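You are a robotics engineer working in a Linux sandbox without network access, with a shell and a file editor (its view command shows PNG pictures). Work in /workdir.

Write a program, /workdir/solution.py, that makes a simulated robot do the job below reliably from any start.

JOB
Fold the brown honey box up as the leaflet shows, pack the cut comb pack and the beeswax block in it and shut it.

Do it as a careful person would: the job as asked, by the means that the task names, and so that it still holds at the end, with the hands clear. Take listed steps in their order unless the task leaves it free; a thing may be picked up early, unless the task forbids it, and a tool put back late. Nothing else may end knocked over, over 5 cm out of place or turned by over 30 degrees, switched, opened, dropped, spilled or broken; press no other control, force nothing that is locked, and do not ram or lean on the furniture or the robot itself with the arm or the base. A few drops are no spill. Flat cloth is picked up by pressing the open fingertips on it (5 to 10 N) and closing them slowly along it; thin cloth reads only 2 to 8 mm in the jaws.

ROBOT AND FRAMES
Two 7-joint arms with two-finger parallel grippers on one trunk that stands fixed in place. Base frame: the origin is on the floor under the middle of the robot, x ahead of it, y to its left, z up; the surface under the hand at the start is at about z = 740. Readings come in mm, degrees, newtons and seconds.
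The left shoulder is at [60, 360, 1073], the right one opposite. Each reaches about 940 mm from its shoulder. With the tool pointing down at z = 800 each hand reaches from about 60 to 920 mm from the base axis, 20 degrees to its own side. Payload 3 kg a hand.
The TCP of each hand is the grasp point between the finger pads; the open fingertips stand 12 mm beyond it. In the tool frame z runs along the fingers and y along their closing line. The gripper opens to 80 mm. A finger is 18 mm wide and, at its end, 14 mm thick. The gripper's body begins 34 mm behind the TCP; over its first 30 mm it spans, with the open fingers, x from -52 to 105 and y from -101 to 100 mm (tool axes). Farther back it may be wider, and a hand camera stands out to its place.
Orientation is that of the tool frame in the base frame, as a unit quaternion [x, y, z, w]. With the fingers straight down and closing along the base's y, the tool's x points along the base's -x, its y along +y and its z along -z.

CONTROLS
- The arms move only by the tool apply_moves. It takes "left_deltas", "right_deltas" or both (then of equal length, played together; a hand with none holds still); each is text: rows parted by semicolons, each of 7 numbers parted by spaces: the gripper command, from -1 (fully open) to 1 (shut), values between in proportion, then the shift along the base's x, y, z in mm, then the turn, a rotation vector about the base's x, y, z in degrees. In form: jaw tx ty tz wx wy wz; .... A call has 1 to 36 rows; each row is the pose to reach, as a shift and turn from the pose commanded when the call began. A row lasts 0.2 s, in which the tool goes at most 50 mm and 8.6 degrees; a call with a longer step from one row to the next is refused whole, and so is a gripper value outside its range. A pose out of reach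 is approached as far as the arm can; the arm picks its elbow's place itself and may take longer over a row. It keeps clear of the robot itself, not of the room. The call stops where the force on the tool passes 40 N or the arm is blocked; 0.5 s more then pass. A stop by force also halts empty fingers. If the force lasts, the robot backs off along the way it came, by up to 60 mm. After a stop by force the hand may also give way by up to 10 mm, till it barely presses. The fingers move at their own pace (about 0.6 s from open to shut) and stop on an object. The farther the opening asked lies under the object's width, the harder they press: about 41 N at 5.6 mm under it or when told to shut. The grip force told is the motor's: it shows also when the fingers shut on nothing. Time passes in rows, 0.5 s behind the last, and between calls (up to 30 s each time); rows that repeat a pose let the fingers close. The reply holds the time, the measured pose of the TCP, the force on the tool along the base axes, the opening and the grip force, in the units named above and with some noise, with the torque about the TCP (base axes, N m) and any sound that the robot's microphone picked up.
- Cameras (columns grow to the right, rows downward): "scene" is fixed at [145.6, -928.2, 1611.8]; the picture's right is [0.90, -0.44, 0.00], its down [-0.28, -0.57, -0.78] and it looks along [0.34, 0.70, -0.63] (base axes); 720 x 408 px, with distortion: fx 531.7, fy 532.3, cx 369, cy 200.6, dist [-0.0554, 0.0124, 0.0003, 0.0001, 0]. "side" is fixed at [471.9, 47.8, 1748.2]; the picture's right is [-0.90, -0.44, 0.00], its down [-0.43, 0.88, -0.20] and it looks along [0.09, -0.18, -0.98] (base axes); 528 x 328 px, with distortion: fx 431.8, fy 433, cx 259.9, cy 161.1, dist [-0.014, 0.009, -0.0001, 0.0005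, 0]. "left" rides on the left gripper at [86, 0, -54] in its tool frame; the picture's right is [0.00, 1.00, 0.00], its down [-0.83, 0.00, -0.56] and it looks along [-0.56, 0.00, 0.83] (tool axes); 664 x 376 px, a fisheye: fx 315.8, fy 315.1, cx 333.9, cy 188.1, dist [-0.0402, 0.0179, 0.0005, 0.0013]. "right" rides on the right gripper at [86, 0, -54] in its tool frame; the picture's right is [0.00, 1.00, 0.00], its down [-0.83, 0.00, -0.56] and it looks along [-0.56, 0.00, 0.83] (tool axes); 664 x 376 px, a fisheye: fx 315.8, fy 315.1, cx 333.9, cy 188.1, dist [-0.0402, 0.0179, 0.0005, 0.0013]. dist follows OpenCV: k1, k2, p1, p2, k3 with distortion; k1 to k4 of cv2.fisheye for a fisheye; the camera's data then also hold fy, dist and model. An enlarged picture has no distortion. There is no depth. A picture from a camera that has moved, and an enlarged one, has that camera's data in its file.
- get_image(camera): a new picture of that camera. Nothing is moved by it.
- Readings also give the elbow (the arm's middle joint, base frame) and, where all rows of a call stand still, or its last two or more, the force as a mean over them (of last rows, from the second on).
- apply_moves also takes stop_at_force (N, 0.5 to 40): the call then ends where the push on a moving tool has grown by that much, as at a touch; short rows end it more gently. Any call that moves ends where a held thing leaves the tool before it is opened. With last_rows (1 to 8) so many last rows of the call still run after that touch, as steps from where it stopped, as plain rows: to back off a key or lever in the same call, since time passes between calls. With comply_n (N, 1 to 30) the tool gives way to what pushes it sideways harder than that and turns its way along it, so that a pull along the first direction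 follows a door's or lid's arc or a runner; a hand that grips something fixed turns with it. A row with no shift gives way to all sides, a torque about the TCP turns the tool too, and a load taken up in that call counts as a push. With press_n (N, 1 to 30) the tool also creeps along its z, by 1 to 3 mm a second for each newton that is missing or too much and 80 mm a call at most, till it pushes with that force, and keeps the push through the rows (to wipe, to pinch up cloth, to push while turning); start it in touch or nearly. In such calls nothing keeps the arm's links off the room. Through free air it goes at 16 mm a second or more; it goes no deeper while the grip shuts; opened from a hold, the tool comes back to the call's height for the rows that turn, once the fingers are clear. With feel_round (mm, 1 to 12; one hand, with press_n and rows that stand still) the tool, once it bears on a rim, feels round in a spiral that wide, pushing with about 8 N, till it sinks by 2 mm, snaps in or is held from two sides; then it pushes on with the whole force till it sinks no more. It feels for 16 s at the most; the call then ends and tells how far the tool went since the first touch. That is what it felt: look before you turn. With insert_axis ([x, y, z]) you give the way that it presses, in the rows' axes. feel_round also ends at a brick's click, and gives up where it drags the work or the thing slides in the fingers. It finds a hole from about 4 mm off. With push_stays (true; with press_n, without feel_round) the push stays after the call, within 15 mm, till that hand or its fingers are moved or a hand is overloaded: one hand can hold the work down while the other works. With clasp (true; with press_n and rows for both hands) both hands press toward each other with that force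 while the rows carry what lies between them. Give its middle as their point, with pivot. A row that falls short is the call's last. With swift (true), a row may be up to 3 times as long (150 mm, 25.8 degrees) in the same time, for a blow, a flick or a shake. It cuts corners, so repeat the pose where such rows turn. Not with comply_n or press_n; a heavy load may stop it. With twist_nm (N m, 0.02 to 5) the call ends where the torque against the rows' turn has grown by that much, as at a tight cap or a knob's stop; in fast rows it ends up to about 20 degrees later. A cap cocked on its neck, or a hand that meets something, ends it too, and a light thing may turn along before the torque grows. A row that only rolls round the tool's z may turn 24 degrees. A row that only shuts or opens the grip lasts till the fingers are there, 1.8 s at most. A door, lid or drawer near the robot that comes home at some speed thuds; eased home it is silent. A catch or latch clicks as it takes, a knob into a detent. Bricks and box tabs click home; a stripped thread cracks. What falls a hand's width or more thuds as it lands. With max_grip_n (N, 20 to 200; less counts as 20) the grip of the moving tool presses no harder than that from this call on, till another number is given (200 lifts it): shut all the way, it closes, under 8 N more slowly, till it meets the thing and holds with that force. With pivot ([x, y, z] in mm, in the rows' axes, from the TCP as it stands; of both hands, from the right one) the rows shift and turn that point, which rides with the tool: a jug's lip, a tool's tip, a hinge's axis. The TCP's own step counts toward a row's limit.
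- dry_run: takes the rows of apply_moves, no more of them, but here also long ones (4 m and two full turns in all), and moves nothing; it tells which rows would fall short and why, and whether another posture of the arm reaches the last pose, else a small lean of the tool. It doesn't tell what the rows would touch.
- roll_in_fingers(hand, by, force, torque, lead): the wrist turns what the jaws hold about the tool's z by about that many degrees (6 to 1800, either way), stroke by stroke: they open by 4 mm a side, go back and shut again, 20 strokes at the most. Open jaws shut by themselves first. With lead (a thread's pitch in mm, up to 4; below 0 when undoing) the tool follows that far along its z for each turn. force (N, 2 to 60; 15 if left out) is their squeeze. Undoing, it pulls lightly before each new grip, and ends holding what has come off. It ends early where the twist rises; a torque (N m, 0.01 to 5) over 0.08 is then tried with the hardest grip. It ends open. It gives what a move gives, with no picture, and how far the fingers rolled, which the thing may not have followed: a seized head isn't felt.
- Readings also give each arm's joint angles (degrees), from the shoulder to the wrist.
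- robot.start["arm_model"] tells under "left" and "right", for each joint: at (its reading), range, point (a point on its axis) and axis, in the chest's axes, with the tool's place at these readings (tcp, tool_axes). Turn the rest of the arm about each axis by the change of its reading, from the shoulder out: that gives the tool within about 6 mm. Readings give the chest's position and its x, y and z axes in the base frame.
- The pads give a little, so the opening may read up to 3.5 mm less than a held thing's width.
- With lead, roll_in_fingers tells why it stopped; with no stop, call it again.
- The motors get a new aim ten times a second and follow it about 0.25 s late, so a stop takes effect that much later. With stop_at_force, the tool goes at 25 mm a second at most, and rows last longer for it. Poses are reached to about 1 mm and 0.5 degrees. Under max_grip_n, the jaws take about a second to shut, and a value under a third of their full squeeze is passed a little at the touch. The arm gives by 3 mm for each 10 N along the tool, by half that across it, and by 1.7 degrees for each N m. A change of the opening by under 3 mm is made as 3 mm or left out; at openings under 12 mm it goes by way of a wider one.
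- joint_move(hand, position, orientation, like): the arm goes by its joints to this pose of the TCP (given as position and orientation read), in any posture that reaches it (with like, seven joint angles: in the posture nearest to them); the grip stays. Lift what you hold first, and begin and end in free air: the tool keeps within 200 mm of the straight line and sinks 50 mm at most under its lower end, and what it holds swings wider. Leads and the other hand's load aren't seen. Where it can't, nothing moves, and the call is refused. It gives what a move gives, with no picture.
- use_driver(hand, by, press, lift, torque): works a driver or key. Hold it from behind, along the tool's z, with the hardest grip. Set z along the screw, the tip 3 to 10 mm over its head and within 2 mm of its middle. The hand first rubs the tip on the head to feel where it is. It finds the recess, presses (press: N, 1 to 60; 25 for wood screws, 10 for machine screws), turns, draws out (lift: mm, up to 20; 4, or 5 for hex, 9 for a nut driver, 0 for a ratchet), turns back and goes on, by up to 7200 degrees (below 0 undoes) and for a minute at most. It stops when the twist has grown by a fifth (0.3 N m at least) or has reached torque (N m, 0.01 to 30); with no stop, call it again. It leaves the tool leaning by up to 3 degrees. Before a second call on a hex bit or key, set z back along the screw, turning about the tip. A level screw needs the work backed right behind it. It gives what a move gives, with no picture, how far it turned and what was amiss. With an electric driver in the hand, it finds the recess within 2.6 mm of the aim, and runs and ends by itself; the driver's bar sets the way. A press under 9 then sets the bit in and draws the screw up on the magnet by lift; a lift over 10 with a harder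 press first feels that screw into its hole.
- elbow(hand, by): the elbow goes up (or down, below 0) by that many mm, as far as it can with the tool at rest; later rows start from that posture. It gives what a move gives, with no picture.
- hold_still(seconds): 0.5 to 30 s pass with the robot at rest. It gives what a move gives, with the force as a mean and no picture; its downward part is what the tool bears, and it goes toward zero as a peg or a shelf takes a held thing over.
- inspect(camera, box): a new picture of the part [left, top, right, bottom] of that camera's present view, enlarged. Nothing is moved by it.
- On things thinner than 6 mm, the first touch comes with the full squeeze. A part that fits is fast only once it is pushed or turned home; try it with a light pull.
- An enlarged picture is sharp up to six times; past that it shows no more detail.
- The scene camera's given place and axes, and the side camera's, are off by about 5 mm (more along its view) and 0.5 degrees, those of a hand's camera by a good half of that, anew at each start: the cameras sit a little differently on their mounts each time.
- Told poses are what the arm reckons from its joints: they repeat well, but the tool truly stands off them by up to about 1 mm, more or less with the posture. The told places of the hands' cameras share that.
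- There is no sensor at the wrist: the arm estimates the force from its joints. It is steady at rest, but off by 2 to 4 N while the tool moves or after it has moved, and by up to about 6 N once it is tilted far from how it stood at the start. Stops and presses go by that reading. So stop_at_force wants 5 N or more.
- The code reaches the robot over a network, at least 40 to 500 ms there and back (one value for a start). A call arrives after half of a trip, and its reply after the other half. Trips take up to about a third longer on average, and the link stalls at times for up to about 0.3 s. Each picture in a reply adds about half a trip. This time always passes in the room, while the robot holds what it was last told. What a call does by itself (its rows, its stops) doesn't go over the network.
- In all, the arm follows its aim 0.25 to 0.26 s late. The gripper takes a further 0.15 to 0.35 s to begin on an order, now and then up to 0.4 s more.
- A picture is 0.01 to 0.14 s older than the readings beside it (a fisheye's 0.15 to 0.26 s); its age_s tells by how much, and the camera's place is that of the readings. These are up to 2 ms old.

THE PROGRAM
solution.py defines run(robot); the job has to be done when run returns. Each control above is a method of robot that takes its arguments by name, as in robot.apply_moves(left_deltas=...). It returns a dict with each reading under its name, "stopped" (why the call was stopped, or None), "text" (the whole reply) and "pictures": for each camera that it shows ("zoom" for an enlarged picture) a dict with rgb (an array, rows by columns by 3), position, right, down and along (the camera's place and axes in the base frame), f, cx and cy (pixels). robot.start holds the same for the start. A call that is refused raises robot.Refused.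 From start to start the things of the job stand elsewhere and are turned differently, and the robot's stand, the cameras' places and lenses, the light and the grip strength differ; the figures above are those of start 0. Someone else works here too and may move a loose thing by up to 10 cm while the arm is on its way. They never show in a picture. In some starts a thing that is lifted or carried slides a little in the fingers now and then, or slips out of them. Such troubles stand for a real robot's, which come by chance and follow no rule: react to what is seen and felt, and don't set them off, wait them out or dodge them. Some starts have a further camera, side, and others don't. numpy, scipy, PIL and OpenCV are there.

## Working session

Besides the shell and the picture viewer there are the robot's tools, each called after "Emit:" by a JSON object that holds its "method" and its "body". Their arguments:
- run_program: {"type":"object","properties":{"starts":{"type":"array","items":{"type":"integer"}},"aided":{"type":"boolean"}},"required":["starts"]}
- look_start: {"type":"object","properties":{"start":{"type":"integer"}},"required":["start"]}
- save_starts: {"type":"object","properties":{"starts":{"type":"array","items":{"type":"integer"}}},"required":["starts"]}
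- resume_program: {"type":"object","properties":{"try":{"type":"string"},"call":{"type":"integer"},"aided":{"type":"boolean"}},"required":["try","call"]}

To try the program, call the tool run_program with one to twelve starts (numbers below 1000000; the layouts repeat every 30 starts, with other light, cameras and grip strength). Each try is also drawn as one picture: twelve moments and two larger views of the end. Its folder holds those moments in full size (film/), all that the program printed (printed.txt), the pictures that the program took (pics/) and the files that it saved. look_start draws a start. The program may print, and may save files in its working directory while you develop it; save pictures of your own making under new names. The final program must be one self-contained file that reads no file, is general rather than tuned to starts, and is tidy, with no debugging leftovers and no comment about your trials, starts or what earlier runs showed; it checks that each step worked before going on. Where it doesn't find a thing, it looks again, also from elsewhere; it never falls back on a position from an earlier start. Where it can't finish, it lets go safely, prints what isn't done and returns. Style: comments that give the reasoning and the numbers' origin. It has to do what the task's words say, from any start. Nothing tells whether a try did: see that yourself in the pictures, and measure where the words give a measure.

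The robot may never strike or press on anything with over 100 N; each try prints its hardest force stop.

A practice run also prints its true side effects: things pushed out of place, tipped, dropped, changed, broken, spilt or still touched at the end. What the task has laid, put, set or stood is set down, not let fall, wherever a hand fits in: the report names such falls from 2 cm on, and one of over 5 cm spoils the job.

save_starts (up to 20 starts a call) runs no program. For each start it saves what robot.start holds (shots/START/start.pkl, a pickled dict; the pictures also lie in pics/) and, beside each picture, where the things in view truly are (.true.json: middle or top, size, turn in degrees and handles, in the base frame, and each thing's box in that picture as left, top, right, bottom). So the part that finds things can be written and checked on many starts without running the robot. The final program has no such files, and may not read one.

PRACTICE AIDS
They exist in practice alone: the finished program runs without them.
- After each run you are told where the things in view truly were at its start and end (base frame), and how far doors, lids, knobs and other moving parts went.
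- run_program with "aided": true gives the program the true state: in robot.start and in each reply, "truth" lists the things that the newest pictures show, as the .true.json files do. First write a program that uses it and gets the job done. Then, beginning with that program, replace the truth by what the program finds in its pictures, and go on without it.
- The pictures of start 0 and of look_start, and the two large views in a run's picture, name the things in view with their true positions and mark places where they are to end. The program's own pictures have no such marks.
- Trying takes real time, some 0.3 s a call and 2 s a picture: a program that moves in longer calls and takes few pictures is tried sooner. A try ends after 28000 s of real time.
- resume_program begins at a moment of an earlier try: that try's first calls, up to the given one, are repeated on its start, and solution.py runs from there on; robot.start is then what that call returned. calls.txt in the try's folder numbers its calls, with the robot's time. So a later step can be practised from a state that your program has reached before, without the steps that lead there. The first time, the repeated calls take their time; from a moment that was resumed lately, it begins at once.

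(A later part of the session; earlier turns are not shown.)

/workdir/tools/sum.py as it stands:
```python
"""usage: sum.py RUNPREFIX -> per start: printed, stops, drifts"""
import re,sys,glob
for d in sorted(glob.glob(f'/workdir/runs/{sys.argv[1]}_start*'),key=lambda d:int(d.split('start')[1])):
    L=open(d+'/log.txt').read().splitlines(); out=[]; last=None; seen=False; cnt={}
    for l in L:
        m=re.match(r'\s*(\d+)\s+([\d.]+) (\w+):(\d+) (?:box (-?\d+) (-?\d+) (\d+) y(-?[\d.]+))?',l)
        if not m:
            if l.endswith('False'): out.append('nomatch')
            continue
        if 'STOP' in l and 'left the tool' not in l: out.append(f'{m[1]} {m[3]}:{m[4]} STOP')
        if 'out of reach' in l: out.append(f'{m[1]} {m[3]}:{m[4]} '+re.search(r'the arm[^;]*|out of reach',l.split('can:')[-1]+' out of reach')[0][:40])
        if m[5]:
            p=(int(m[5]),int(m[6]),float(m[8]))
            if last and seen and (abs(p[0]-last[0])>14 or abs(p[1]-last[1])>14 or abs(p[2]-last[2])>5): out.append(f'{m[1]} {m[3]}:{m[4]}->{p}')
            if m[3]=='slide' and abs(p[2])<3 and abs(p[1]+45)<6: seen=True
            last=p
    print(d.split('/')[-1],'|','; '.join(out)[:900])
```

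```bash
cd /workdir && cat src/d_fold.py
```

```text
# ---------------------------------------------------------------------------------------------- folding

def spring_back(angle):
    """Where a crease comes to rest after it was held at an angle for some seconds (measured on this card)."""
    return 0.6 * (angle - 14) + 5


class Crease:
    """A crease lying on the table, and the hand poses that curl the panel beyond it up.

    No finger gets under flat card. So the inner finger pins the card some way back from the crease, the outer
    pad grips the panel's cut edge by friction, and the hand rolls about the inner finger while it closes."""

    def __init__(self, box, x, y, outward, azimuth, width):
        self.hinge, self.outward, self.width = box.point(x, y), box.vector(*outward), width
        self.upright = box.tool(azimuth)
        # Seen from well behind the crease, each degree moves the panel's edge by most of a millimetre.
        self.lookout = viewpoint(self.hinge - 140 * self.outward, box.yaw + azimuth, 260, -5)

    def tips(self, out, z, gap):
        """Upright hand with the outer pad that far out from the crease."""
        return self.hinge + (out - gap / 2) * self.outward + (z + TIP) * UP, self.upright, gap

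    def pose(self, roll, gap, back, z, asked=None):
        """Hand rolled about the inner fingertip's outer edge, which stands back from the crease at height z."""
        rolled = turn(np.cross(self.outward, UP), roll)
        pivot = self.hinge - back * self.outward + z * UP
        return (pivot + rolled @ ((FINGER + gap / 2) * self.outward + TIP * UP), rolled @ self.upright,
                gap if asked is None else asked)

    def gap_at(self, angle, roll, back):
        """The opening at which the outer pad just touches the panel's edge."""
        return np.dot([self.width, CARD / 2], cs(angle - roll)) + back * cs(roll)[0] - FINGER

    def curl(self, first, last, back, most_roll):
        """(angle, roll, gap) along a stroke. The edge keeps its spot on the pad until the roll reaches its limit,
        then slides up it; once the panel has passed the finger's direction, the fingertip pushes on its face."""
        spot = max(self.width * cs(first)[1] - 1, 0)
        for angle in steps(first, last, 3):
            if angle > 90 + most_roll:
                cos, sin = cs(angle)
                radius = back * cs(most_roll)[1]
                x, z = back + radius * cos + CARD / 2 * sin, radius * sin - CARD / 2 * (cos + 1)
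                yield angle, np.degrees(np.arctan2(z, x)), np.hypot(x, z) - FINGER
            else:
                roll = most_roll if angle >= 100 else min(most_roll, brentq(
                    lambda r: self.width * cs(angle - r)[1] - back * cs(r)[1] - spot, -20, 60))
                yield angle, roll, self.gap_at(angle, roll, back)


PIN_Z = -8.0    # aimed height of the pinning finger: 11 mm under the card's top, which gives 20 to 25 N


class Folder(Porter):
    """The folds of the leaflet."""

    def bite(self, hand, crease, angle, back):
        """Pins the card and squeezes the panel's edge with 10 to 20 N. Returns the opening asked and the roll."""
        gap = crease.gap_at(angle, 0, back)
        # The outer tip skims the table, the inner one hovers, and the pad nudges the card into line.
        # Fingers that slide while they press would set off the force stop.
        skim = -np.degrees(6.5 / (gap + 2 * FINGER))
        self.move(hand, crease.tips(45, 110, gap), *(crease.pose(skim, gap, back - 5, z) for z in (50, 12)))
        self.move(hand, crease.pose(skim, gap, back - 5, 5.3), mm=1.2)
        crease.hinge = crease.hinge - 3.5 * crease.outward
        self.move(hand, crease.pose(skim, gap, back, 5.3), mm=1.5)
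        roll = -np.degrees(1.45 / gap) if angle < 4 else 0.4       # keeps the pad down past a flat edge
        self.move(hand, crease.pose(roll, gap, back, 0.5), crease.pose(roll, gap, back, PIN_Z + 2), mm=1.5)
        crease.hinge = crease.hinge + np.clip((self.arms.push(hand) - 18) * GIVE, -2, 3) * UP
        self.move(hand, crease.pose(roll, gap, back, PIN_Z), mm=1.5)
        for asked in gap - 3.1 * np.arange(1, 4):       # the jaws' least step; a longer one tears the pinning finger loose
            self.move(hand, crease.pose(roll, gap, back, PIN_Z, asked), max_grip_n=20)
            if self.arms.grip(hand) > 8:
                break
        return asked, roll

    def stroke(self, hand, crease, angle, last, back, most_roll, hold=3):
        """Curls a panel from its present angle up to last, holds it there and lets it spring back."""
        if angle < 60:
            asked, first_roll = self.bite(hand, crease, angle, back)
        else:   # a standing panel is simply pushed over
            self.move(hand, crease.tips(40, 110, 70), crease.pose(0, 70, back, 70),
                      *(crease.pose(20, 62, back, z) for z in (20, 6)))
            self.move(hand, crease.pose(20, 62, back, -5), mm=1.5)
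            asked, first_roll, angle = 62, 0, min(angle, 80)
        path = list(crease.curl(angle, last, back, most_roll))
        forth = []
        for reached, roll, gap in path:
            wanted = gap - np.interp(reached, [40, 90], [5.5, 1.5])     # less squeeze once the edge has to slide
            z = PIN_Z - np.interp(roll, [0, 6], [0, 1.5]) + np.interp(reached, [30, 60], [0, 2.5])
            forth.append(crease.pose(roll + first_roll * np.clip(1 - roll / 5, 0, 1), gap, back, z,
                                     asked if reached < 25 and gap > path[0][2] - 1.5 else min(asked, wanted)))
        self.move(hand, *forth)
        self.wait(hold)
        if last > 90:   # let go while bent this far, the panel would fling the whole card along
            self.move(hand, *(crease.pose(max(roll, 20), gap, back, -5)
                              for reached, roll, gap in path[::-2] if reached > spring_back(last) - 8))
        end = self.arms.aim[hand]
        self.move(hand, shifted(end, 18 * UP), mm=3, max_grip_n=200)
        self.move(hand, shifted(end, 50 * UP + 12 * crease.outward, 80), crease.tips(45, 110, 80))

    # Step 2: the sides.

    def side_crease(self, sign, azimuth):
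        return Crease(self.box, sign * HALF_X, 0, (sign, 0), azimuth, WALL)

    def lift_side(self, sign, azimuth=-90):
        """Curls a side up until its edge stands above the pads, so that the fingers can close on it."""
        name = SIDE_NAMES[sign] + " side"

        def recheck():
            self.look("right", [self.side_crease(sign, azimuth).lookout], name)

        def act():
            # From flat the pad holds only the edge's lowest millimetres, so a short stroke comes first.
            last, back, hold = (32, 30, 0.5) if self.state[name] < 6 else (75, 44, 3)
            self.stroke("right", self.side_crease(sign, azimuth), self.state[name], last, back, 31, hold)
            self.state[name] = spring_back(last)
            recheck()

        recheck()
        self.fold(f"lifting the {name}", lambda: self.state[name] > 32, act, recheck, tries=9)

    def slide(self, sign, azimuth, places=()):
        """Shuts the fingers on a raised side, which sets it upright, and slides the box by it through some places."""
        name = SIDE_NAMES[sign] + " side"
        crease = self.side_crease(sign, azimuth)
        low = 3.8 if self.state[name] < 70 else 10      # the outer finger has to get under a side that still leans
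        self.move("right", crease.tips(42, 100, 80), crease.tips(42, low + 5, 80))
        self.move("right", crease.tips(42, low, 80), mm=1.5)
        self.move("right", *2 * [crease.tips(2, low, 0)], max_grip_n=20)
        if not 1.5 < self.arms.gap("right") < 6:
            raise Trouble("the side is not between the fingers")
        self.move("right", crease.tips(2, low + 3, 0), mm=1.5)      # so that the inner finger does not drag the card on opening
        if places:
            self.move("right", *(place.tip(sign * (HALF_X + 2), 0, low + 3, azimuth) for place in places), mm=25, laden=True)
            self.state.update(x=places[-1].origin[0], y=places[-1].origin[1], yaw=places[-1].yaw)
        self.move("right", shifted(self.arms.aim["right"], 0, gap=80), max_grip_n=200)
        self.move("right", shifted(self.arms.aim["right"], 90 * UP))
        self.state[name] = max(self.state[name], spring_back(90))
        self.look("right", [self.side_crease(sign, azimuth).lookout], name)

    def in_place(self, distance, angle):
        return np.linalg.norm(self.box.origin - self.work.origin) < distance and abs(wrap(self.box.yaw)) < angle

    def bring_blank(self):
        """Raises one side and slides the blank by it to the work place, lid to the left."""
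        sign = min((1, -1), key=lambda s: self.box.point(s * HALF_X, 0) @ [1, 0.3, 0])    # away from the leaflet
        name = SIDE_NAMES[sign] + " side"

        def grip_azimuth():
            # A turn beyond the wrist's range begins with the hand the other way round and takes two grips.
            return -90 if -125 < wrap(self.box.yaw) < 105 else 90 - 360 * (wrap(self.box.yaw) > 0)

        def act():
            azimuth = grip_azimuth()
            self.lift_side(sign, azimuth)
            yaw, middle = wrap(self.box.yaw), self.box.point(0, MIDDLE)[:2]
            last_yaw = 0 if azimuth == -90 else yaw - 75 * np.sign(yaw)
            end = self.work.point(0, MIDDLE)[:2]
            swing_x = min(end[0], self.far - SWEEP - 25) if abs(yaw) > 10 else end[0]
            stations = [(min(swing_x, middle[0]), middle[1], yaw), (swing_x, end[1], yaw),
                        *((swing_x, end[1], angle) for angle in steps(yaw, last_yaw, 6))]
            if last_yaw == 0:
                stations.append((*end, 0))
            self.slide(sign, azimuth, [Frame(*Frame(*station).point(0, -MIDDLE)[:2], station[2]) for station in stations])

        self.rest(*HANDS)
        self.move("left", AWAY["left"])
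        self.repeat("bringing the blank to the work place", lambda: self.in_place(20, 6), act,
                    lambda: self.look("right", [self.side_crease(sign, grip_azimuth()).lookout], name), tries=5)

    def keep_in_place(self):
        """Every fold nudges the box. Once it has strayed, it is slid back by a standing side. True if that was done."""
        standing = [sign for sign, side in SIDE_NAMES.items() if self.state[side + " side"] > 70]
        if not standing or self.in_place(25, 8):
            return False
        self.rest(*HANDS)
        self.slide(standing[0], -90, [self.work])
        self.rest("right")
        return True

    def fold(self, goal, done, act, recheck, tries):
        """Repeats a fold until it is done, each time with the box at the work place."""
        def attempt():
            if self.keep_in_place():
                recheck()
            act()

        self.repeat(goal, done, attempt, recheck, tries)

    def fold_sides(self):
        for sign in sorted(SIDE_NAMES, key=lambda s: -self.state[SIDE_NAMES[s] + " side"]):     # the raised one first
            self.fold_side(sign)

    def fold_side(self, sign):
        """Bends a side far over the bottom, so that it springs back to upright."""
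        name = SIDE_NAMES[sign] + " side"
        last = 160

        def act():
            nonlocal last
            if self.state[name] < 45:
                self.lift_side(sign)
                self.slide(sign, -90)
            crease = self.side_crease(sign, -90)

            def pushing(angle):     # the fingertip on the side's outer face, 35 mm from the crease
                cos, sin = cs(angle)
                return crease.tips(35 * cos + CARD / 2 * sin, 35 * sin + CARD / 2 * (1 - cos), 60)

            self.move("right", crease.tips(42, 100, 60))
            self.hold_down("left", 150)
            self.move("right", crease.tips(42, 12, 60))
            self.move("right", *(crease.tips(out, z, 60) for out, z in ((28, 20), (15, 29), (2, 35))),
                      *map(pushing, steps(90, last, 4)), mm=5)
            self.wait(5)
            self.move("right", *map(pushing, steps(last, 85, 10)), crease.tips(20, 35, 60), crease.tips(20, 70, 60), mm=8)
            self.lift_off("left")
            self.state[name] = 88
            for ear in ("front ear", "back ear"):   # they meet the flat walls and are bent back a little
                self.state[f"{SIDE_NAMES[sign]} {ear}"] = -10
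            self.look_over("right", 10, name)
            last = min(172, last + (90 - self.state[name]) / 0.6)

        self.rest(*HANDS)
        self.fold(f"folding the {name}", lambda: self.state[name] > 84, act, lambda: self.look_over("right", 10, name), tries=5)

    # Step 3: the ears.

    def fold_ears(self, end):
        """Sweeps both ears of one end (-1 front, 1 back) in to 145 degrees, while the other hand pins the other end."""
        hand, holder, length, part = ("right", "left", 56, "front ear") if end < 0 else ("left", "right", 49, "back ear")
        names = {sign: f"{side} {part}" for sign, side in SIDE_NAMES.items()}

        def pushing(sign, angle):
            cos, sin = cs(angle)
            if angle <= 90:
                # With the pad's corner, low down: a push high up would tip the side and wedge the ear on the card.
                radius = length - 20
                x, z, gap = 77 - radius * sin + CARD / 2 * cos - 22, 7, 44
            else:   # with the back of the shut fingers, which are 20 mm thick at the ear's top
                radius = length - np.interp(angle, [91, 120], [28, 16])
                x, z, gap = np.interp(angle, [90, 150], [79, 82]) - radius * sin + CARD / 2 * cos - 20, 16, 0
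            y = EAR_Y + radius * cos + CARD / 2 * sin + CORNER + 0.5
            return self.box.tip(sign * x, end * y, z, 90 * OUTWARD[hand], gap=gap)

        def recheck():
            self.look_over(hand, 10 * end, *names.values())

        def act():
            self.move(hand, self.box.tip(0, end * 100, 120, 90 * OUTWARD[hand], gap=44))
            self.hold_down(holder, -end * 130)
            for sign, name in names.items():
                if self.state[name] > 65:
                    continue
                first = self.state[name] - 22
                self.move(hand, *(shifted(pushing(sign, first), z * UP, 44) for z in (60, 4)), mm=25)
                self.move(hand, *(pushing(sign, angle) for angle in (first, *steps(first, 90, 15), 91, 105, 120, 132, 145)), mm=5)
                self.wait(4)
                # Back along the arc: rising with the ear still pressing on them, the fingers would pull the side open.
                clear = shifted(pushing(sign, 91), self.box.vector(0, end * 9))
                self.move(hand, *(pushing(sign, angle) for angle in (132, 120, 105)), clear, shifted(clear, 50 * UP), mm=10)
                self.state[name] = spring_back(145)
            self.lift_off(holder)
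            recheck()

        recheck()
        self.fold(f"folding the {part}s", lambda: min(self.state[name] for name in names.values()) > 65, act, recheck, tries=4)

    # Steps 4 and 5: the double front wall.

    def lift_front_edge(self):
        """Raises the far end of the front wall for a finger to get under. The pinning finger stands between the ears."""
        def crease():
            return Crease(self.box, 0, ROLL_Y, (0, -1), -180, 45)

        def recheck():
            self.look("right", [crease().lookout], "inner wall")

        def act():
            angle = self.state["inner wall"]
            self.stroke("right", crease(), angle if angle > 4 else 0, 60 if angle < 10 else 70, 38, 31)
            self.state["inner wall"] = spring_back(55)
            recheck()

        recheck()
        self.fold("lifting the front edge", lambda: self.state["inner wall"] > 20, act, recheck, tries=7)

    def raise_front(self):
        """Gets under the front edge with the shut fingers and sweeps the wall up and its end over the ears."""
        box = self.box

        def pushing(y, z, lean):
            return box.tip(0, y, z, -90, lean, 0, corner=-1)

        self.move("right", pushing(-170, 90, 10), pushing(-170, 12, 14), mm=25)
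        self.holder = "left"
        self.move("left", *(box.tip(0, 39, z, 90, 18, 50) for z in (80, 13)), mm=25)   # both lean, or the wrists would meet
        self.move("left", box.tip(0, 39, -3, 90, 18), mm=1.3)
        self.move("right", *(pushing(*step) for step in (
            (-155, 10, 14), (-143, 16, 14), (-130, 30, 16), (-112, 48, 20), (-90, 58, 22), (-62, 64, 25),
            (-42, 63, 26), (-29, 57, 26), (-22, 48, 26))), mm=5)
        self.wait(6)
        self.move("right", pushing(-35, 70, 20), pushing(-80, 90, 20), pushing(-120, 100, 10), mm=8)
        self.lift_off("left", 85)
        self.state.update({"front wall": 60, "wall top": 26, "inner wall": 28})

    def lock_front(self):
        """Rolls the inner wall down between the fingers and presses its tabs into the slots."""
        box = self.box

        def pinch(y, z, tilt, gap, asked=None, lean=0):
            # y and z place the lower edge of the pad inside the box; tilt leans the hand back over the outer one.
            rotation = turn(box.vector(1, 0), tilt) @ box.tool(-180, lean)
            middle = box.point(0, *([y, z] - gap / 2 * cs(tilt)))
            return middle - TIP * rotation[:, 2], rotation, gap if asked is None else asked

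        self.move("right", pinch(-110, 130, 0, 40))
        self.hold_down("left", 160)
        # The outer pad goes low and stands the wall up before the inner one turns the wall's end down over the ears.
        self.move("right", pinch(-105, 64, 40, 40))
        self.move("right", *(pinch(*step) for step in ((-70, 64, 40, 40), (-50, 63, 40, 40), (-35, 61, 40, 40))), mm=4)
        for step in ((-29, 56, 29, 40), (-26, 49, 20, 40), (-25, 42, 17, 40), (-26, 33, 13, 40), (-30, 25, 8, 34),
                     (-36, 19, 5, 28), (-45, 14, 2, 19), (-50, 17, 0, 13)):
            self.move("right", pinch(*step), mm=3)
        self.state.update({"front wall": 90, "wall top": 82, "inner wall": 98})
        # Leaning sideways brings the palm onto the wall's top, while the pads keep the tabs over their slots.
        self.move("right", pinch(-50, 17, 0, 13, lean=-20), deg=4)
        for z in (12, 10, 8, 6):
            self.move("right", pinch(-50, z, 0, 13, lean=-20), mm=1)
            if self.arms.push("right") > 12:
                break
        position, rotation, _ = pinch(-53.3, z, 0, 9.5, lean=-20)
        self.move("right", (position, rotation, 0), max_grip_n=20)
        # The pads' friction would take up a straight push. Rolling about them levers the palm down instead.
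        for roll in range(2, 22, 2):
            position = position + np.clip((self.arms.push("right") - 21) * GIVE, -0.7, 2) * UP
            self.move("right", (position, turn(box.vector(0, 1), roll) @ rotation, 0), deg=1)
            if self.arms.clicks >= 2:   # takes the strain off first, or the box jumps when the pads let go
                self.move("right", (position + 2 * UP, turn(box.vector(0, 1), max(roll - 6, 0)) @ rotation, 0), deg=1)
                break
        self.move("right", shifted(self.arms.aim["right"], 0, gap=20), max_grip_n=200)
        self.move("right", pinch(-43, 27, 0, 30, lean=-30), pinch(-43, 90, 0, 30), mm=10)
        self.lift_off("left")

    def fold_front(self):
        def recheck():
            self.look_over("right", -20, "front wall")
            if self.state["front wall"] < 80 and self.state["wall top"] > 60:   # the wall has unrolled again
                self.state.update({"wall top": 35, "inner wall": 65})
                recheck()

        def act():
            if self.state["front wall"] < 40:
                self.raise_front()
            else:
                self.lock_front()
            recheck()

        self.lift_front_edge()
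        recheck()
        self.arms.clicks = 0    # each of the two tabs clicks as it goes home
        self.fold("locking the front wall", lambda: self.arms.clicks >= 2 and self.state["front wall"] > 84, act, recheck, tries=7)

    # Step 7: the lid's wings and flap.

    def fold_lid_part(self, name, goal, least):
        """Creases a wing or the flap, with the lid lying on the table, so that it comes to rest near goal."""
        last = (goal - 5) / 0.6 + (10 if name != "flap" else 11)

        def crease():
            if name == "flap":
                return Crease(self.box, 0, FLAP_Y, (0, 1), 180, 34)
            sign = 1 if name == "right wing" else -1
            return Crease(self.box, sign * WING_X, 172, (sign, 0), 90, 35)

        def recheck():
            self.look("left", [crease().lookout], name)

        def act():
            nonlocal last
            angle = self.state[name]
            if angle < 12:
                self.stroke("left", crease(), angle if angle > 5 else 0, 42, 34, 30, 0.5)
                self.state[name] = spring_back(42)
                recheck()
                return
            # On the wings the hand stays close and flat, or its body would push the other wing down.
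            self.stroke("left", crease(), angle, last, *((52, 30) if name == "flap" else (46, 26)), hold=4)
            self.state[name] = goal
            recheck()
            last = min(164, last + max(goal - self.state[name], 0) / 0.6)

        recheck()
        self.fold(f"folding the {name}", lambda: self.state[name] > least, act, recheck, tries=9)
```

```bash
cd /workdir && cat src/e_shut.py; cat mkd; cat dev/log.py
```

```text
# ---------------------------------------------------------------------------------------------- lid and packing

class Packer(Folder):
    """Raises the lid, packs the goods and shuts the box."""

    def front_hold(self, z):
        """The right fingertips over the front wall, the hand leaning well away from the lid's path."""
        return self.box.tip(0, -59.5, z, -90, 44, 40, corner=1)

    def hold_front(self):
        self.holder = "right"
        self.move("right", self.front_hold(100), self.front_hold(51))
        self.move("right", self.front_hold(41), mm=1.3)
        self.wait(1.5)
        if self.arms.push("right") < 12:
            raise Trouble("the fingers have slipped off the front wall")

    def behind_lid(self, y, z, lean):
        return self.box.tip(0, y, z, 90, lean, 0, corner=-1)

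    def pushing_lid(self, wall, lid):
        """The shut left fingers on the lid's outside, with the back wall and the lid creased by these angles.

        The wrist leans back as far as its camera clears the table, and the fingertips keep near enough to the
        lid's far edge for the palm, 46 mm behind them, not to catch the flap."""
        angle = wall + lid
        hinge, along, outside = [HALF_Y, CARD / 2] + WALL * cs(wall), cs(angle), cs(angle - 90)
        height = (hinge + 80 * along)[1]
        lean = min(np.interp(angle, [110, 145], [50, 40]), 22 + np.degrees(np.arcsin(min(height - 6, 123) / 123)))
        skew = angle + lean - 90        # between the fingers and the lid
        if skew < 0:    # the lid's far edge rides on the fingers' back; the flap is 34 mm long and rests at 73 degrees
            tip = hinge + LID * along - min(22, 41 - 34 * cs(skew + 73)[0]) * cs(90 - lean)
        else:           # the nearer the hinge they push, the more it is the back wall that gives
            back = min(np.interp(skew, [0, 17, 46, 60], [22, 32, 48, 70]), np.interp(angle, [110, 135], [70, 43]))
            tip = hinge + (LID - back) * along
            if skew > 90:       # past square, their other edge is the one that touches
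                tip += 2 * CORNER * cs(skew - 90)[1] * outside
        return self.behind_lid(*(tip + CARD / 2 * outside), lean)

    def push_lid(self, last):
        """Pins the box and pushes the lid up from behind until it stands at last degrees to the table.

        The back wall takes most of the turn until it meets the ears. Returns the way the hand went."""
        wall, lid = self.state["back wall"], self.state["lid"]
        path = [self.pushing_lid(wall - 8, lid)]
        for angle in steps(wall + lid - 1, last, 5):
            raised = min(90, wall + 0.85 * (angle - wall - lid))
            path.append(self.pushing_lid(raised, angle - raised))
        behind = shifted(path[0], self.box.vector(0, 55))
        self.move("left", self.behind_lid(290, 160, 25))
        if wall + lid < 135:    # beyond that the flap hangs over the front wall, and the push is a downward one
            self.hold_front()
        self.move("left", behind, mm=25)
        self.move("left", path[0], mm=10)
        self.move("left", *path[1:], mm=5)
        return [behind] + path

    def start_back_wall(self):
        """Lifts the lid by a wing, as one stiff piece with the back wall, so that the lower crease gives first."""
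        box, first = self.box, max(self.state["back wall"], 0)

        def handle(angle, height=17, gap=None):
            raised = turn(box.vector(1, 0), angle)
            rotation = raised @ box.tool(90, 28)
            inward = np.interp(angle - first, [0, 20], [0, 3.5])    # keeps the crease down on the table
            tips = box.point(0, HALF_Y, CARD / 2) + raised @ box.vector(WING_X, WALL + 62 - inward, height)
            return tips - TIP * rotation[:, 2], rotation, gap

        self.move("left", handle(first, 90, 30))
        self.hold_front()
        self.move("left", handle(first), mm=8)
        self.move("left", handle(first, gap=0), max_grip_n=40)
        self.move("left", *map(handle, steps(first, 56, 3)), laden=True)    # any higher and the arms would meet
        self.wait(3)
        self.move("left", *map(handle, steps(56, 26, 4)))
        self.move("left", handle(26, gap=25), max_grip_n=200)
        self.move("left", handle(26, 70), mm=8)
        self.move("left", self.behind_lid(290, 160, 20))
        self.state["back wall"] = 24

    def stand_back_wall(self):
        """Stands the back wall against the ears; it springs back to half way."""
        path = self.push_lid(min(108 + self.state["lid"], 130))
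        self.wait(2)
        self.move("left", *path[::-1], mm=12)
        self.move("left", self.behind_lid(290, 160, 20))
        self.state["back wall"] = 44

    def fold_back_wall(self):
        def recheck():
            self.look_over("right", 80, "back wall", "lid")

        def act():
            if self.state["back wall"] + self.state["lid"] < 18:    # too low for the fingers to get under the lid
                self.start_back_wall()
            else:
                self.stand_back_wall()
            self.move("right", self.front_hold(100), mm=15)
            recheck()

        self.rest(*HANDS)
        self.fold("raising the back wall", lambda: self.state["back wall"] > 35, act, recheck, tries=5)

    def in_box(self, name):
        """Where one of the goods lies in the box, as X, Y and turn from along Y; None if it is not there."""
        box = self.box
        view = self.view("right", viewpoint(box.point(0, 10), box.yaw - 90, 260, -20))
        self.match([view], [])
        place = find_block(name, [view], CARD)
        if place is None or np.any(np.abs(self.box.local(place.origin)[:2]) > [HALF_X, HALF_Y]):
            return None
        return (*self.box.local(place.origin)[:2], wrap(place.yaw - self.box.yaw - 90, 180))

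    def put_in(self, name, place, x, z):
        """Takes one of the goods over the front wall and lets go at X = x with the fingertips at height z."""
        place = self.grasp("right", name, place)
        box = self.box
        low, high = GRIP_Z + 12, GRIP_Z + 52
        self.carry("right", name, place.tip(0, 0, low, 0), place.tip(-110, 0, low, 0), box.tip(x, -150, low, -90))
        self.carry("right", name, box.tip(x, -125, high, -90), box.tip(x, 4, high, -90), mm=25)
        self.carry("right", name, box.tip(x, 4, z + 5, -90), mm=6)
        self.move("right", box.tip(x, 4, z, -90), mm=1.5)
        self.move("right", box.tip(x, 4, z, -90, gap=self.arms.gap("right") + 4), max_grip_n=200)
        self.move("right", box.tip(x, 4, 60, -90), mm=6)

    def pack(self, name, place, x, z):
        lying = None

        def act():
            nonlocal lying
            self.put_in(name, place, x, z)
            recheck()

        def recheck():
            nonlocal lying, place
            lying = self.in_box(name)
            if lying is None:
                place = self.locate(name)
                self.rest(*HANDS)

        self.repeat(f"packing the {name}", lambda: lying is not None, act, recheck, tries=4)
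        return lying

    def pack_goods(self, places):
        """Both lie lengthwise along Y. The walls leave the fingers no room to set the comb down far to the side,
        so it is pushed there; the wax is let go with the fingertips just over the comb, 12 mm above the bottom."""
        self.keep_in_place()
        self.pack("comb pack", places["comb pack"], -15, GRIP_Z + CARD + 0.5)

        def pushing(x, z):
            return self.box.tip(x, 4, z, -90, gap=0)

        self.move("right", pushing(38, 90), pushing(38, 60))
        self.move("right", pushing(38, 12), mm=8)
        self.move("right", pushing(4, 12), mm=3)
        self.move("right", pushing(12, 14), pushing(12, 100), mm=15)
        self.in_box("comb pack")
        self.pack("wax block", places["wax block"], 21, CARD + GOODS["comb pack"][2] + 1)

    def tuck_flap(self):
        """Step 8. The left hand swings the lid over while the right one bends the flap in behind the front wall."""
        def guiding(y, z, lean=30):
            return self.box.tip(0, y, z, -90, lean, 40, corner=-1)

        def tucking(lid, flap, radius=25):
            # The fingertips' edge on the flap's outside, never so low that the fingers meet the front wall.
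            y, z = ([HALF_Y, CARD / 2 + WALL] + LID * cs(90 + lid)
                    + radius * cs(90 + lid + flap) + CARD / 2 * cs(lid + flap))
            return guiding(y, max(z, 54.5))

        self.push_lid(145)
        if self.holder:
            self.move("right", self.front_hold(50), guiding(-85, 64, 44), mm=4)
        self.move("right", guiding(-88, 92), mm=4 if self.holder else 20)
        self.holder = None
        self.move("left", self.pushing_lid(90, 63), mm=2)
        self.state.update({"back wall": 88, "lid": 65})
        self.match([self.view("right")], [])
        self.move("right", *(tucking(63, flap) for flap in (42, 60, 75, 90, 106)), mm=2)
        down = ((67, 25), (71, 25), (74, 21), (77, 16))
        self.move_both({"left": [self.pushing_lid(90, lid) for lid, _ in down],
                        "right": [tucking(lid, 104, radius) for lid, radius in down]}, mm=1.5)
        self.move("right", guiding(-80, 58), mm=3)
        self.move("right", guiding(-110, 110), mm=15)

    def press_lid(self):
        """Presses the lid home and gives its creases time to set."""
        for lid in (82, 86, 89, 92, 95):
            self.move("left", self.pushing_lid(90, lid), mm=2)
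            if self.arms.push("left") > 18:
                break
        self.wait(10)
        self.move("left", shifted(self.arms.aim["left"], 10 * UP), mm=2)
        self.move("left", shifted(self.arms.aim["left"], self.box.vector(0, 40, 60)), mm=15)
        self.state.update({"back wall": 88, "lid": 92, "flap": 87})

    def shut(self):
        """Only the flap's friction behind the front wall keeps the lid down, so a lid that stays down is tucked in."""
        def angle():
            return self.state["back wall"] + self.state["lid"]

        def recheck():
            self.rest(*HANDS)
            self.move("left", AWAY["left"])
            self.look("right", [viewpoint(self.box.point(0, 30), self.box.yaw - 90, 300, -12),
                                viewpoint(self.box.point(0, 20, 20), self.box.yaw - 170, 280, 12)], "back wall", "lid")
            self.rest(*HANDS)

        def act():
            if angle() < 165:
                self.tuck_flap()
            else:
                self.move("left", *(shifted(self.pushing_lid(90, 72), z * UP, 0) for z in (80, 10)), mm=20)
            self.press_lid()
            recheck()

        self.look_over("right", 80, "back wall", "lid")
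        self.repeat("shutting the lid", lambda: angle() > 175, act, recheck, tries=4)


def run(robot):
    job = Packer(robot)
    places = {}

    def set_up():
        job.survey()
        for name, offset in (("wax block", 65), ("comb pack", -65)):
            places[name] = job.park(name, job.work.origin[0] + offset)
        job.bring_blank()

    def fold_ears():
        job.fold_ears(1)
        job.fold_ears(-1)

    def crease_lid():
        job.rest(*HANDS)
        for name, goal, least in (("right wing", 92, 86), ("left wing", 92, 86), ("right wing", 92, 86), ("flap", 73, 64)):
            job.fold_lid_part(name, goal, least)

    plan = [("clear the work place", set_up), ("fold the sides up", job.fold_sides), ("fold the ears in", fold_ears),
            ("roll and lock the front wall", job.fold_front), ("crease the wings and the flap", crease_lid),
            ("raise the back wall", job.fold_back_wall), ("pack the goods", lambda: job.pack_goods(places)),
            ("shut the lid", job.shut)]
    try:
        while plan:
            plan[0][1]()
            plan.pop(0)
        print("The box is folded, packed and shut.")
    except Trouble as trouble:
        print(f"Stopped: {trouble}. Not done: {', '.join(name for name, _ in plan)}.")
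    try:
        job.withdraw()
    except Trouble as trouble:
        print(f"The hands could not be drawn clear: {trouble}.")
#!/bin/bash
cat src/[a-e]_*.py dev/log.py "$@" > solution.py

# ---------------------------------------------------------------- development only
import traceback, pickle
np.set_printoptions(precision=1, suppress=True, linewidth=200)
TRUTH = {}
def note_truth(r):
    t = r.get('truth')
    if t:
        for x in (t['things'] if isinstance(t, dict) else t):
            TRUTH[x['name'].replace('brown honey box ', '') if x['name'] != 'lid' else 'jar lid'] = dict(x, t=id(t))
def true_frame(name='brown honey box'):
    t = TRUTH[name]; c = np.array(t['centre'], float); yaw = t['yaw']
    l, w = TRUTH.get('lid'), TRUTH.get('back wall')
    if name == 'brown honey box' and l and w and l['t'] == t['t'] and abs(l['now']) < 3 and abs(w['now']) < 3:
        d = np.array(l['centre']) - c; yaw += np.clip(wrap(np.degrees(np.arctan2(-d[0], d[1])) - yaw), -.5, .5)
    return Frame(c[0], c[1], yaw)
def log(*a): open('log.txt', 'a').write(' '.join(str(x) for x in a) + '\n')
_call = Arms.call; _old = {}
def call(s, control, **k):
    r = _call(s, control, **k); note_truth(r); s.n = getattr(s, 'n', 0) + 1
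    st = [f for f in traceback.extract_stack() if f.filename.endswith('solution.py') and f.name not in ('call', 'send', 'move', 'move_both', '<genexpr>', '<lambda>', 'wait', '<listcomp>')][-1]
    out = '%3d %6.1f %s:%d ' % (s.n, s.readings['time_s'], st.name, st.lineno)
    B = WORLD
    if 'brown honey box' in TRUTH:
        t = TRUTH['brown honey box']; B = true_frame(); out += 'box %.0f %.0f %.0f y%.1f t%.0f ' % (*t['centre'], B.yaw, t['tilt'])
    elif getattr(s, 'job', None) is not None and getattr(s.job, 'box', None) is not None: B = s.job.box
    for h in HANDS:
        if h + '_deltas' in k:
            p, R = s.pose(h); g = s.gap(h); a = B.local(p + R @ [0, -g / 2, TIP]); c = B.local(p + R @ [0, g / 2, TIP]); F = B.axes.T @ r[h + '_force']
            out += '%s(%.1f %.1f %.1f)(%.1f %.1f %.1f) g%.1f f%.1f F(%.0f %.0f %.0f) ' % (h[0].upper(), *a, *c, g, s.grip(h), *F)
        elif abs(s.push(h)) > 7: out += '%sF%.0f ' % (h[0].upper(), s.push(h))
    if control != 'apply_moves': out += control + ' '
    for n, v in TRUTH.items():
        if 'now' in v and _old.get(n, 0) != round(v['now']): _old[n] = round(v['now']); out += '%s=%d ' % (''.join(w[0] for w in n.split()), _old[n])
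    if control == 'joint_move' or st.name == 'rest' or 'out of reach' in r['text']: out += ' '.join(str(np.round(s.readings[h + '_joint angles']).astype(int)) for h in HANDS).replace('  ', ' ')
    if r.get('stopped'): out += 'STOP ' + r['stopped'][:90]
    for l in r['text'].split('\n'):
        if 'heard' in l or 'out of reach' in l: out += ' ' + l[:150]
    log(out)
    if control == 'get_image' and r.get('truth'): pickle.dump((s.n, k['camera'], s.readings['time_s'], dict(TRUTH), [s.pose(h) for h in HANDS]), open('truth.pkl', 'ab'))
    return r
Arms.call = call
TN = {n: n.replace('wing', 'lid wing').replace('flap', 'lid flap') for n in CREASES}
def errs(s):
    out = 'SEE %.1f %.1f y%.1f ' % tuple(s.state[k] for k in PLACE)
    if 'brown honey box' in TRUTH:
        B = true_frame(); out += 'err(%.1f %.1f %.1f) ' % (*B.local(s.box.origin)[:2], wrap(s.box.yaw - B.yaw))
    return out + ' '.join('%s=%.0f/%s' % (''.join(w[0] for w in TN[n].split()), s.state[n], '%.0f' % TRUTH[TN[n]]['now'] if TN[n] in TRUTH else '?') for n in CREASES if abs(s.state[n]) > 2 or abs(TRUTH.get(TN[n], {}).get('now', 0)) > 2)
_fit = fit_box; AG = []
def fit_box(*a, **k):
    r = _fit(*a, **k); AG.append('%.2f' % r[2]); return r
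_match = Bench.match
def match(s, views, loose):
    AG.clear(); before = dict(s.state); r = _match(s, views, loose); log('   ', errs(s), 'ag', *AG, r)
    pickle.dump((s.arms.n, before, loose, dict(s.state), s.mounts, len(views)), open('looks.pkl', 'ab')); return r
Bench.match = match
_survey = Bench.survey
def survey(s):
    s.arms.job = s; note_truth(s.arms.robot.start); _survey(s); log('   ', errs(s), 'ag', *AG, s.mounts, 'near far', s.near, s.far)
Bench.survey = survey
_find = find_block
def find_block(name, views, floor=0.0):
    F = _find(name, views, floor); t = TRUTH.get({'comb pack': 'cut comb pack', 'wax block': 'beeswax block'}[name])
    log('    FIND', name, F and (F.origin[:2], round(F.yaw)), *(('err', F.origin[:2] - t['centre'][:2], round(wrap(F.yaw - t['yaw'], 180), 1)) if F and t else ())); return F
_run = run
def run(robot):
    try: _run(robot)
    except Exception as e: print('ERR', repr(e)[:200], [f.lineno for f in traceback.extract_tb(e.__traceback__)])
```

```bash
cd /workdir && python3 tools/sum.py 057; cat tools/lg.sh; cat tools/t_scale.py; cat tools/tv.py
```

```text
057_start30 | 262 slide:890->(537, -46, 0.4); nomatch
057_start35 | 454 slide:890->(472, -46, 0.0); nomatch
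057_start37 | 190 slide:890->(473, -46, 0.4); nomatch
057_start39 | 175 slide:890->(538, -46, 0.4); nomatch
057_start41 | 202 slide:890->(472, -45, 0.0); nomatch
057_start42 | 97 bite:826 STOP; nomatch
057_start44 | 175 slide:890->(472, -45, 0.0); 324 stroke:847 STOP; nomatch
057_start45 | 180 act:1013 STOP; 198 slide:890->(489, -46, 0.4); nomatch
057_start47 | 184 slide:890->(473, -44, 0.0); nomatch
057_start48 | 392 slide:890->(472, -46, 0.0); nomatch
057_start49 | 390 slide:890->(473, -46, 0.0); nomatch
057_start50 | nomatch
#!/bin/bash
# usage: lg.sh run first last  -> compact log
awk -v a=${2:-0} -v b=${3:-9999} '{ if ($1 ~ /^[0-9]+$/) n=$1; if (n>=a && n<=b) print }' runs/$1/log.txt | grep -v 'get_image *$' | sed -E 's/ +/ /g; s/ 74[12] y/ y/; s/ t0 / /; s/stopped in //; s/the force on the tool passed its limit//; s/\(the reading.*//' | cut -c1-${4:-200}
exec(open('/workdir/tools/tv.py').read()); exec(open('/workdir/src/c_job.py').read())
def looks(run):
    f=open(run+'/looks.pkl','rb'); out=[]
    try:
        while 1: out.append(pickle.load(f))
    except EOFError: return out
src=open('/workdir/src/b_vision.py').read(); src=src[src.index('def fit_box'):]
src=src.replace('def fit_box(views, state, spread, mount=None)','def fit2(views, state, spread, mount, sg)').replace('[0.0] * 6 * (mount is not None)','list(mount)').replace('[3, 3, 3, 0.3, 0.3, 0.3]','sg'); exec(src)
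for run in sys.argv[1:]:
    tt=truths(run); ns=[t[0] for t in tt]; T={t[0]:t for t in tt}; pp=runpics(run); P=dict(zip(ns,pp[-len(ns):])); E=[]
    for n,before,loose,after,mounts,nv in looks(run):
        if not ('front wall' in loose or 'back wall' in loose or any('ear' in x for x in loose)): continue
        tr=T[n][3]['brown honey box']; B=Frame(*tr['centre'][:2],tr['yaw']); m=mounts[T[n][1]]
        if abs(after['y']-tr['centre'][1])>10: continue
        i=ns.index(n); V=[View(load(P[k]),m) for k in ns[i-nv+1:i+1]]
        spread={"x": 15, "y": 15, "yaw": 5, **{name: 10 if name in loose else 4 if abs(after[name]) > 4 else 0.5 for name in CREASES}}
        e=[B.local(frame_of(after).origin)[:2]]
        for sg in ([1e-3,1e-3,2,1e-3,1e-3,1e-3],[1.5,1.5,1.5,.15,.15,.15]):
            st,m2,ag=fit2(V,after,spread,m,sg); e.append(B.local(frame_of(st).origin)[:2])
        E.append(np.ravel(e))
    E=np.array(E); print(run[-11:],len(E),'mean',E.mean(0).round(1),'sd',E.std(0).round(1))
import sys,json,glob,pickle,time,numpy as np,cv2
from PIL import Image
exec(open('/workdir/src/a_core.py').read()+open('/workdir/src/b_vision.py').read())
np.set_printoptions(precision=1,suppress=True,linewidth=200)
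def load(p):
    d=json.load(open(p+'.json'))
    for k in('position','right','down','along'): d[k]=np.array(d[k])
    d['rgb']=np.array(Image.open(p+'.png').convert('RGB')); return d
def truths(run):
    f=open(run+'/truth.pkl','rb'); out=[]
    try:
        while 1: out.append(pickle.load(f))
    except EOFError: return out
def runpics(run): return [p[:-4] for p in sorted(glob.glob(run+'/pics/*.png')) if '/000_' not in p]
FLAT={**{n:0. for n in CREASES}}
def pix(view,xy):
    H,W=view.table.shape; U,V=np.meshgrid(np.arange(W,dtype=np.float32),np.arange(H,dtype=np.float32))
    return np.c_[view.sample(U,xy[None])[0],view.sample(V,xy[None])[0]]
def draw(view,state,S=2):
    im=cv2.resize(view.picture['rgb'],None,fx=S,fy=S,interpolation=cv2.INTER_CUBIC); P=box_pieces(state)
    w,n=outline(view,P)
    for u,v in pix(view,view.cast(w@np.vstack(P))): cv2.circle(im,(int((u+.5)*S),int((v+.5)*S)),1,(255,0,255),-1)
    w,n,r,_=find_edges(view,P,2.5)
    if len(r):
        for u,v in pix(view,view.cast(view.position+r@view.axes.T)): cv2.circle(im,(int((u+.5)*S),int((v+.5)*S)),1,(0,255,255),-1)
    return im
```

```bash
cd /workdir && for s in 39 48 49 50 30 35; do echo == $s; grep -n -B3 -A1 "hold_front" runs/057_start$s/log.txt | grep hold_front | cut -c1-190; done
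```

```text
== 39
458:417  870.6 hold_front:1164 box 539 -56 743 y1.8 t1 R(21.4 -51.7 57.4)(-18.5 -51.7 57.3) g39.9 f0.0 F(-1 1 -1) 
459:418  872.8 hold_front:1165 box 539 -56 742 y1.8 t1 R(21.8 -51.9 53.4)(-18.5 -52.1 53.4) g40.3 f1.3 F(-5 -0 15) lfe=-47 ls=80 
460:419  874.9 hold_front:1166 box 539 -56 742 y1.8 t1 RF14 hold_still lfe=-48 
480:438  916.9 hold_front:1164 box 540 -57 742 y2.0 t0 R(20.1 -52.5 58.1)(-19.8 -52.4 58.0) g39.9 f0.1 F(-0 -0 -1) 
481:439  919.0 hold_front:1165 box 540 -57 741 y2.0 t0 R(20.3 -52.2 52.6)(-19.6 -52.1 52.5) g39.9 f0.4 F(-5 -0 14) ls=84 
482:440  921.1 hold_front:1166 box 540 -57 741 y2.0 t0 RF14 hold_still 
557:503 1050.6 hold_front:1164 box 540 -57 741 y2.0 t0 R(21.7 -53.2 57.3)(-17.8 -53.1 57.2) g39.5 f0.0 F(1 -1 -1) 
558:504 1052.8 hold_front:1165 box 540 -57 741 y2.0 t0 R(21.7 -53.4 52.5)(-17.8 -53.3 52.4) g39.5 f0.0 F(-4 -1 11) 
559:505 1054.9 hold_front:1166 box 541 -57 741 y2.0 t0 RF11 hold_still 
574:519 1085.8 hold_front:1164 box 541 -57 741 y2.0 t0 R(21.5 -54.2 56.5)(-18.0 -54.2 56.6) g39.5 f0.1 F(-1 -1 -1) 
575:520 1088.0 hold_front:1165 box 541 -57 741 y2.0 t0 R(21.7 -54.4 52.2)(-17.8 -54.4 52.2) g39.5 f0.1 F(-4 -1 12) 
576:521 1090.0 hold_front:1166 box 541 -57 741 y2.0 t0 RF12 hold_still 
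== 48
472:431 1060.9 hold_front:1164 box 473 -57 742 y0.0 t0 R(20.4 -52.9 57.0)(-19.6 -53.0 56.9) g40.0 f0.1 F(1 2 1) 
473:432 1063.3 hold_front:1165 box 473 -57 741 y0.0 t0 R(20.3 -52.4 52.6)(-19.7 -52.4 52.6) g40.0 f0.3 F(-4 0 13) fw=90 
474:433 1065.6 hold_front:1166 box 473 -57 741 y0.0 t0 RF13 hold_still ls=89 
494:452 1113.0 hold_front:1164 box 473 -58 741 y0.0 t0 R(20.8 -53.5 57.5)(-19.2 -53.7 57.5) g40.0 f0.1 F(2 2 0) 
495:453 1115.5 hold_front:1165 box 473 -58 741 y0.0 t0 R(20.9 -52.9 52.4)(-19.1 -53.2 52.3) g40.0 f0.1 F(-2 2 15) fw=90 
496:454 1117.8 hold_front:1166 box 473 -58 741 y0.0 t0 RF15 hold_still 
565:513 1256.5 hold_front:1164 box 474 -58 741 y0.0 t0 R(19.6 -54.1 57.1)(-20.0 -54.1 57.2) g39.6 f0.0 F(2 1 -2) 
566:514 1259.0 hold_front:1165 box 474 -58 741 y0.0 t0 R(19.9 -53.8 52.3)(-19.7 -53.7 52.3) g39.6 f0.0 F(-2 1 12) fw=90 
567:515 1261.3 hold_front:1166 box 474 -58 741 y0.0 t0 RF12 hold_still 
582:529 1295.0 hold_front:1164 box 474 -58 741 y0.0 t0 R(20.3 -52.4 57.8)(-19.3 -52.5 57.7) g39.6 f0.0 F(2 1 -1) 
583:530 1297.4 hold_front:1165 box 474 -58 741 y0.0 t0 R(20.9 -53.0 52.4)(-18.8 -53.1 52.4) g39.7 f0.2 F(-1 4 16) 
584:531 1299.8 hold_front:1166 box 474 -58 741 y0.0 t0 RF16 hold_still fw=90 
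== 49
446:405  911.4 hold_front:1164 box 472 -45 741 y0.4 t0 R(19.0 -52.0 57.4)(-20.8 -51.9 57.3) g39.8 f0.0 F(2 1 -2) 
447:406  913.8 hold_front:1165 box 472 -45 741 y0.4 t0 R(18.7 -51.8 52.6)(-21.1 -51.8 52.6) g39.8 f0.0 F(-2 1 12) fw=90 
448:407  916.0 hold_front:1166 box 472 -45 741 y0.4 t0 RF12 hold_still 
463:421  952.2 hold_front:1164 box 472 -45 742 y0.4 t0 R(18.7 -53.2 57.5)(-21.1 -53.3 57.5) g39.8 f0.0 F(2 0 -2) 
464:422  954.5 hold_front:1165 box 472 -45 742 y0.4 t0 R(18.6 -53.3 52.5)(-21.2 -53.4 52.5) g39.8 f0.1 F(-2 -0 14) fw=90 
465:423  956.8 hold_front:1166 box 472 -45 742 y0.4 t0 RF13 hold_still 
486:443 1003.8 hold_front:1164 box 472 -47 741 y1.0 t0 R(19.8 -53.3 57.5)(-20.0 -53.2 57.4) g39.8 f0.1 F(1 2 -1) 
487:444 1006.1 hold_front:1165 box 472 -47 741 y1.0 t0 R(19.8 -53.4 52.5)(-20.0 -53.2 52.5) g39.8 f0.4 F(-2 1 14) fw=90 
488:445 1008.4 hold_front:1166 box 472 -47 741 y1.0 t0 RF14 hold_still 
557:504 1140.9 hold_front:1164 box 473 -47 741 y1.0 t0 R(20.1 -53.7 57.5)(-19.4 -53.7 57.5) g39.5 f0.1 F(3 0 -2) 
558:505 1143.2 hold_front:1165 box 473 -47 741 y1.0 t0 R(20.1 -53.8 52.2)(-19.4 -53.6 52.1) g39.5 f0.0 F(-0 -1 13) fw=90 
559:506 1145.5 hold_front:1166 box 473 -47 741 y1.0 t0 RF12 hold_still 
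== 50
447:408  936.5 hold_front:1164 box 487 -50 742 y5.0 t0 R(19.6 -52.7 57.1)(-20.0 -52.8 57.2) g39.6 f0.1 F(3 -1 -2) 
448:409  938.8 hold_front:1165 box 487 -50 741 y5.0 t0 R(20.1 -52.4 52.2)(-19.5 -52.4 52.2) g39.6 f0.1 F(-2 -2 12) fw=90 
449:410  941.0 hold_front:1166 box 487 -50 741 y5.0 t0 RF12 hold_still 
470:430  987.2 hold_front:1164 box 488 -51 741 y5.0 t0 R(19.0 -53.0 57.5)(-20.6 -53.3 57.4) g39.6 f0.1 F(2 -2 -2) 
471:431  989.5 hold_front:1165 box 488 -51 742 y5.0 t0 R(20.2 -53.0 52.0)(-19.6 -53.4 51.9) g39.8 f0.1 F(1 -1 11) 
472:432  991.6 hold_front:1166 box 488 -51 741 y5.0 t0 RF12 hold_still 
488:447 1026.9 hold_front:1164 box 488 -51 741 y5.0 t0 R(19.7 -53.3 57.1)(-19.9 -53.7 57.2) g39.6 f0.1 F(2 -1 -2) 
489:448 1029.2 hold_front:1165 box 488 -51 741 y5.0 t0 R(19.7 -53.1 51.9)(-19.6 -53.4 51.9) g39.3 f0.0 F(-2 -1 12) fw=90 
490:449 1031.4 hold_front:1166 box 488 -51 741 y5.0 t0 RF12 hold_still 
559:508 1163.5 hold_front:1164 box 489 -50 741 y5.0 t0 R(18.8 -53.1 57.7)(-20.8 -53.7 57.6) g39.6 f0.0 F(1 -2 -2) 
560:509 1165.8 hold_front:1165 box 489 -50 741 y5.0 t0 R(19.4 -53.0 52.1)(-20.2 -53.6 52.1) g39.6 f0.2 F(-3 -2 12) fw=90 
561:510 1167.9 hold_front:1166 box 489 -50 741 y5.0 t0 RF12 hold_still 
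== 30
469:427  885.9 hold_front:1164 box 540 -65 742 y3.6 t0 R(19.0 -52.9 56.9)(-20.8 -52.7 56.8) g39.8 f0.0 F(3 3 -0) 
470:428  888.0 hold_front:1165 box 540 -65 741 y3.6 t0 R(19.0 -52.8 52.8)(-20.8 -52.6 52.7) g39.8 f0.3 F(-1 2 16) fw=90 
471:429  890.1 hold_front:1166 box 540 -65 741 y3.6 t0 RF16 hold_still 
491:448  931.0 hold_front:1164 box 541 -66 741 y4.0 t0 R(18.8 -54.0 57.0)(-21.0 -53.8 57.1) g39.8 f0.1 F(1 4 0) 
492:449  933.2 hold_front:1165 box 541 -66 741 y4.0 t0 R(18.7 -53.7 52.7)(-21.1 -53.5 52.6) g39.8 f0.1 F(-3 4 17) 
493:450  935.2 hold_front:1166 box 541 -66 741 y4.0 t0 RF17 hold_still 
582:525 1081.2 hold_front:1164 box 542 -67 741 y4.0 t0 R(19.0 -53.1 57.4)(-20.6 -52.9 57.4) g39.6 f0.1 F(2 2 2) 
583:526 1083.4 hold_front:1165 box 542 -67 741 y4.0 t0 R(19.7 -53.1 52.8)(-19.8 -52.9 52.7) g39.5 f0.0 F(-3 2 17) 
584:527 1085.5 hold_front:1166 box 542 -67 741 y4.0 t0 RF17 hold_still wt=81 
== 35
448:409 1022.0 hold_front:1164 box 493 -54 742 y2.5 t0 R(20.8 -52.1 57.6)(-18.8 -52.1 57.6) g39.6 f0.1 F(2 0 2) 
449:410 1024.5 hold_front:1165 box 493 -54 741 y2.5 t0 R(20.3 -51.5 52.0)(-19.5 -51.7 52.0) g39.8 f0.2 F(-2 -1 17) fw=90 
450:411 1026.9 hold_front:1166 box 493 -54 741 y2.5 t0 RF17 hold_still 
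471:431 1076.5 hold_front:1164 box 493 -54 741 y3.0 t0 R(17.4 -51.7 57.4)(-22.2 -51.6 57.4) g39.6 f0.0 F(0 1 2) 
472:432 1079.0 hold_front:1165 box 493 -54 741 y3.0 t0 R(17.6 -51.5 52.1)(-22.1 -51.5 52.2) g39.7 f0.3 F(-3 -0 16) fw=90 
473:433 1081.3 hold_front:1166 box 493 -54 741 y3.0 t0 RF16 hold_still 
511:468 1174.8 hold_front:1164 box 473 -46 741 y0.0 t0 R(18.4 -52.6 57.4)(-21.3 -52.9 57.3) g39.7 f0.1 F(-1 0 2) 
512:469 1177.3 hold_front:1165 box 473 -46 741 y0.0 t0 R(18.6 -52.8 52.0)(-21.2 -53.0 52.0) g39.8 f0.1 F(-3 -0 16) fw=90 
513:470 1179.7 hold_front:1166 box 473 -46 741 y0.0 t0 RF16 hold_still 
582:529 1316.2 hold_front:1164 box 474 -47 741 y0.0 t0 R(17.9 -52.7 57.3)(-21.7 -53.0 57.1) g39.6 f0.0 F(1 1 2) 
583:530 1318.7 hold_front:1165 box 474 -47 741 y0.0 t0 R(18.3 -52.2 52.1)(-21.4 -52.3 52.1) g39.7 f0.8 F(-3 1 16) fw=90 
584:531 1321.1 hold_front:1166 box 474 -47 741 y0.0 t0 RF16 hold_still 
```

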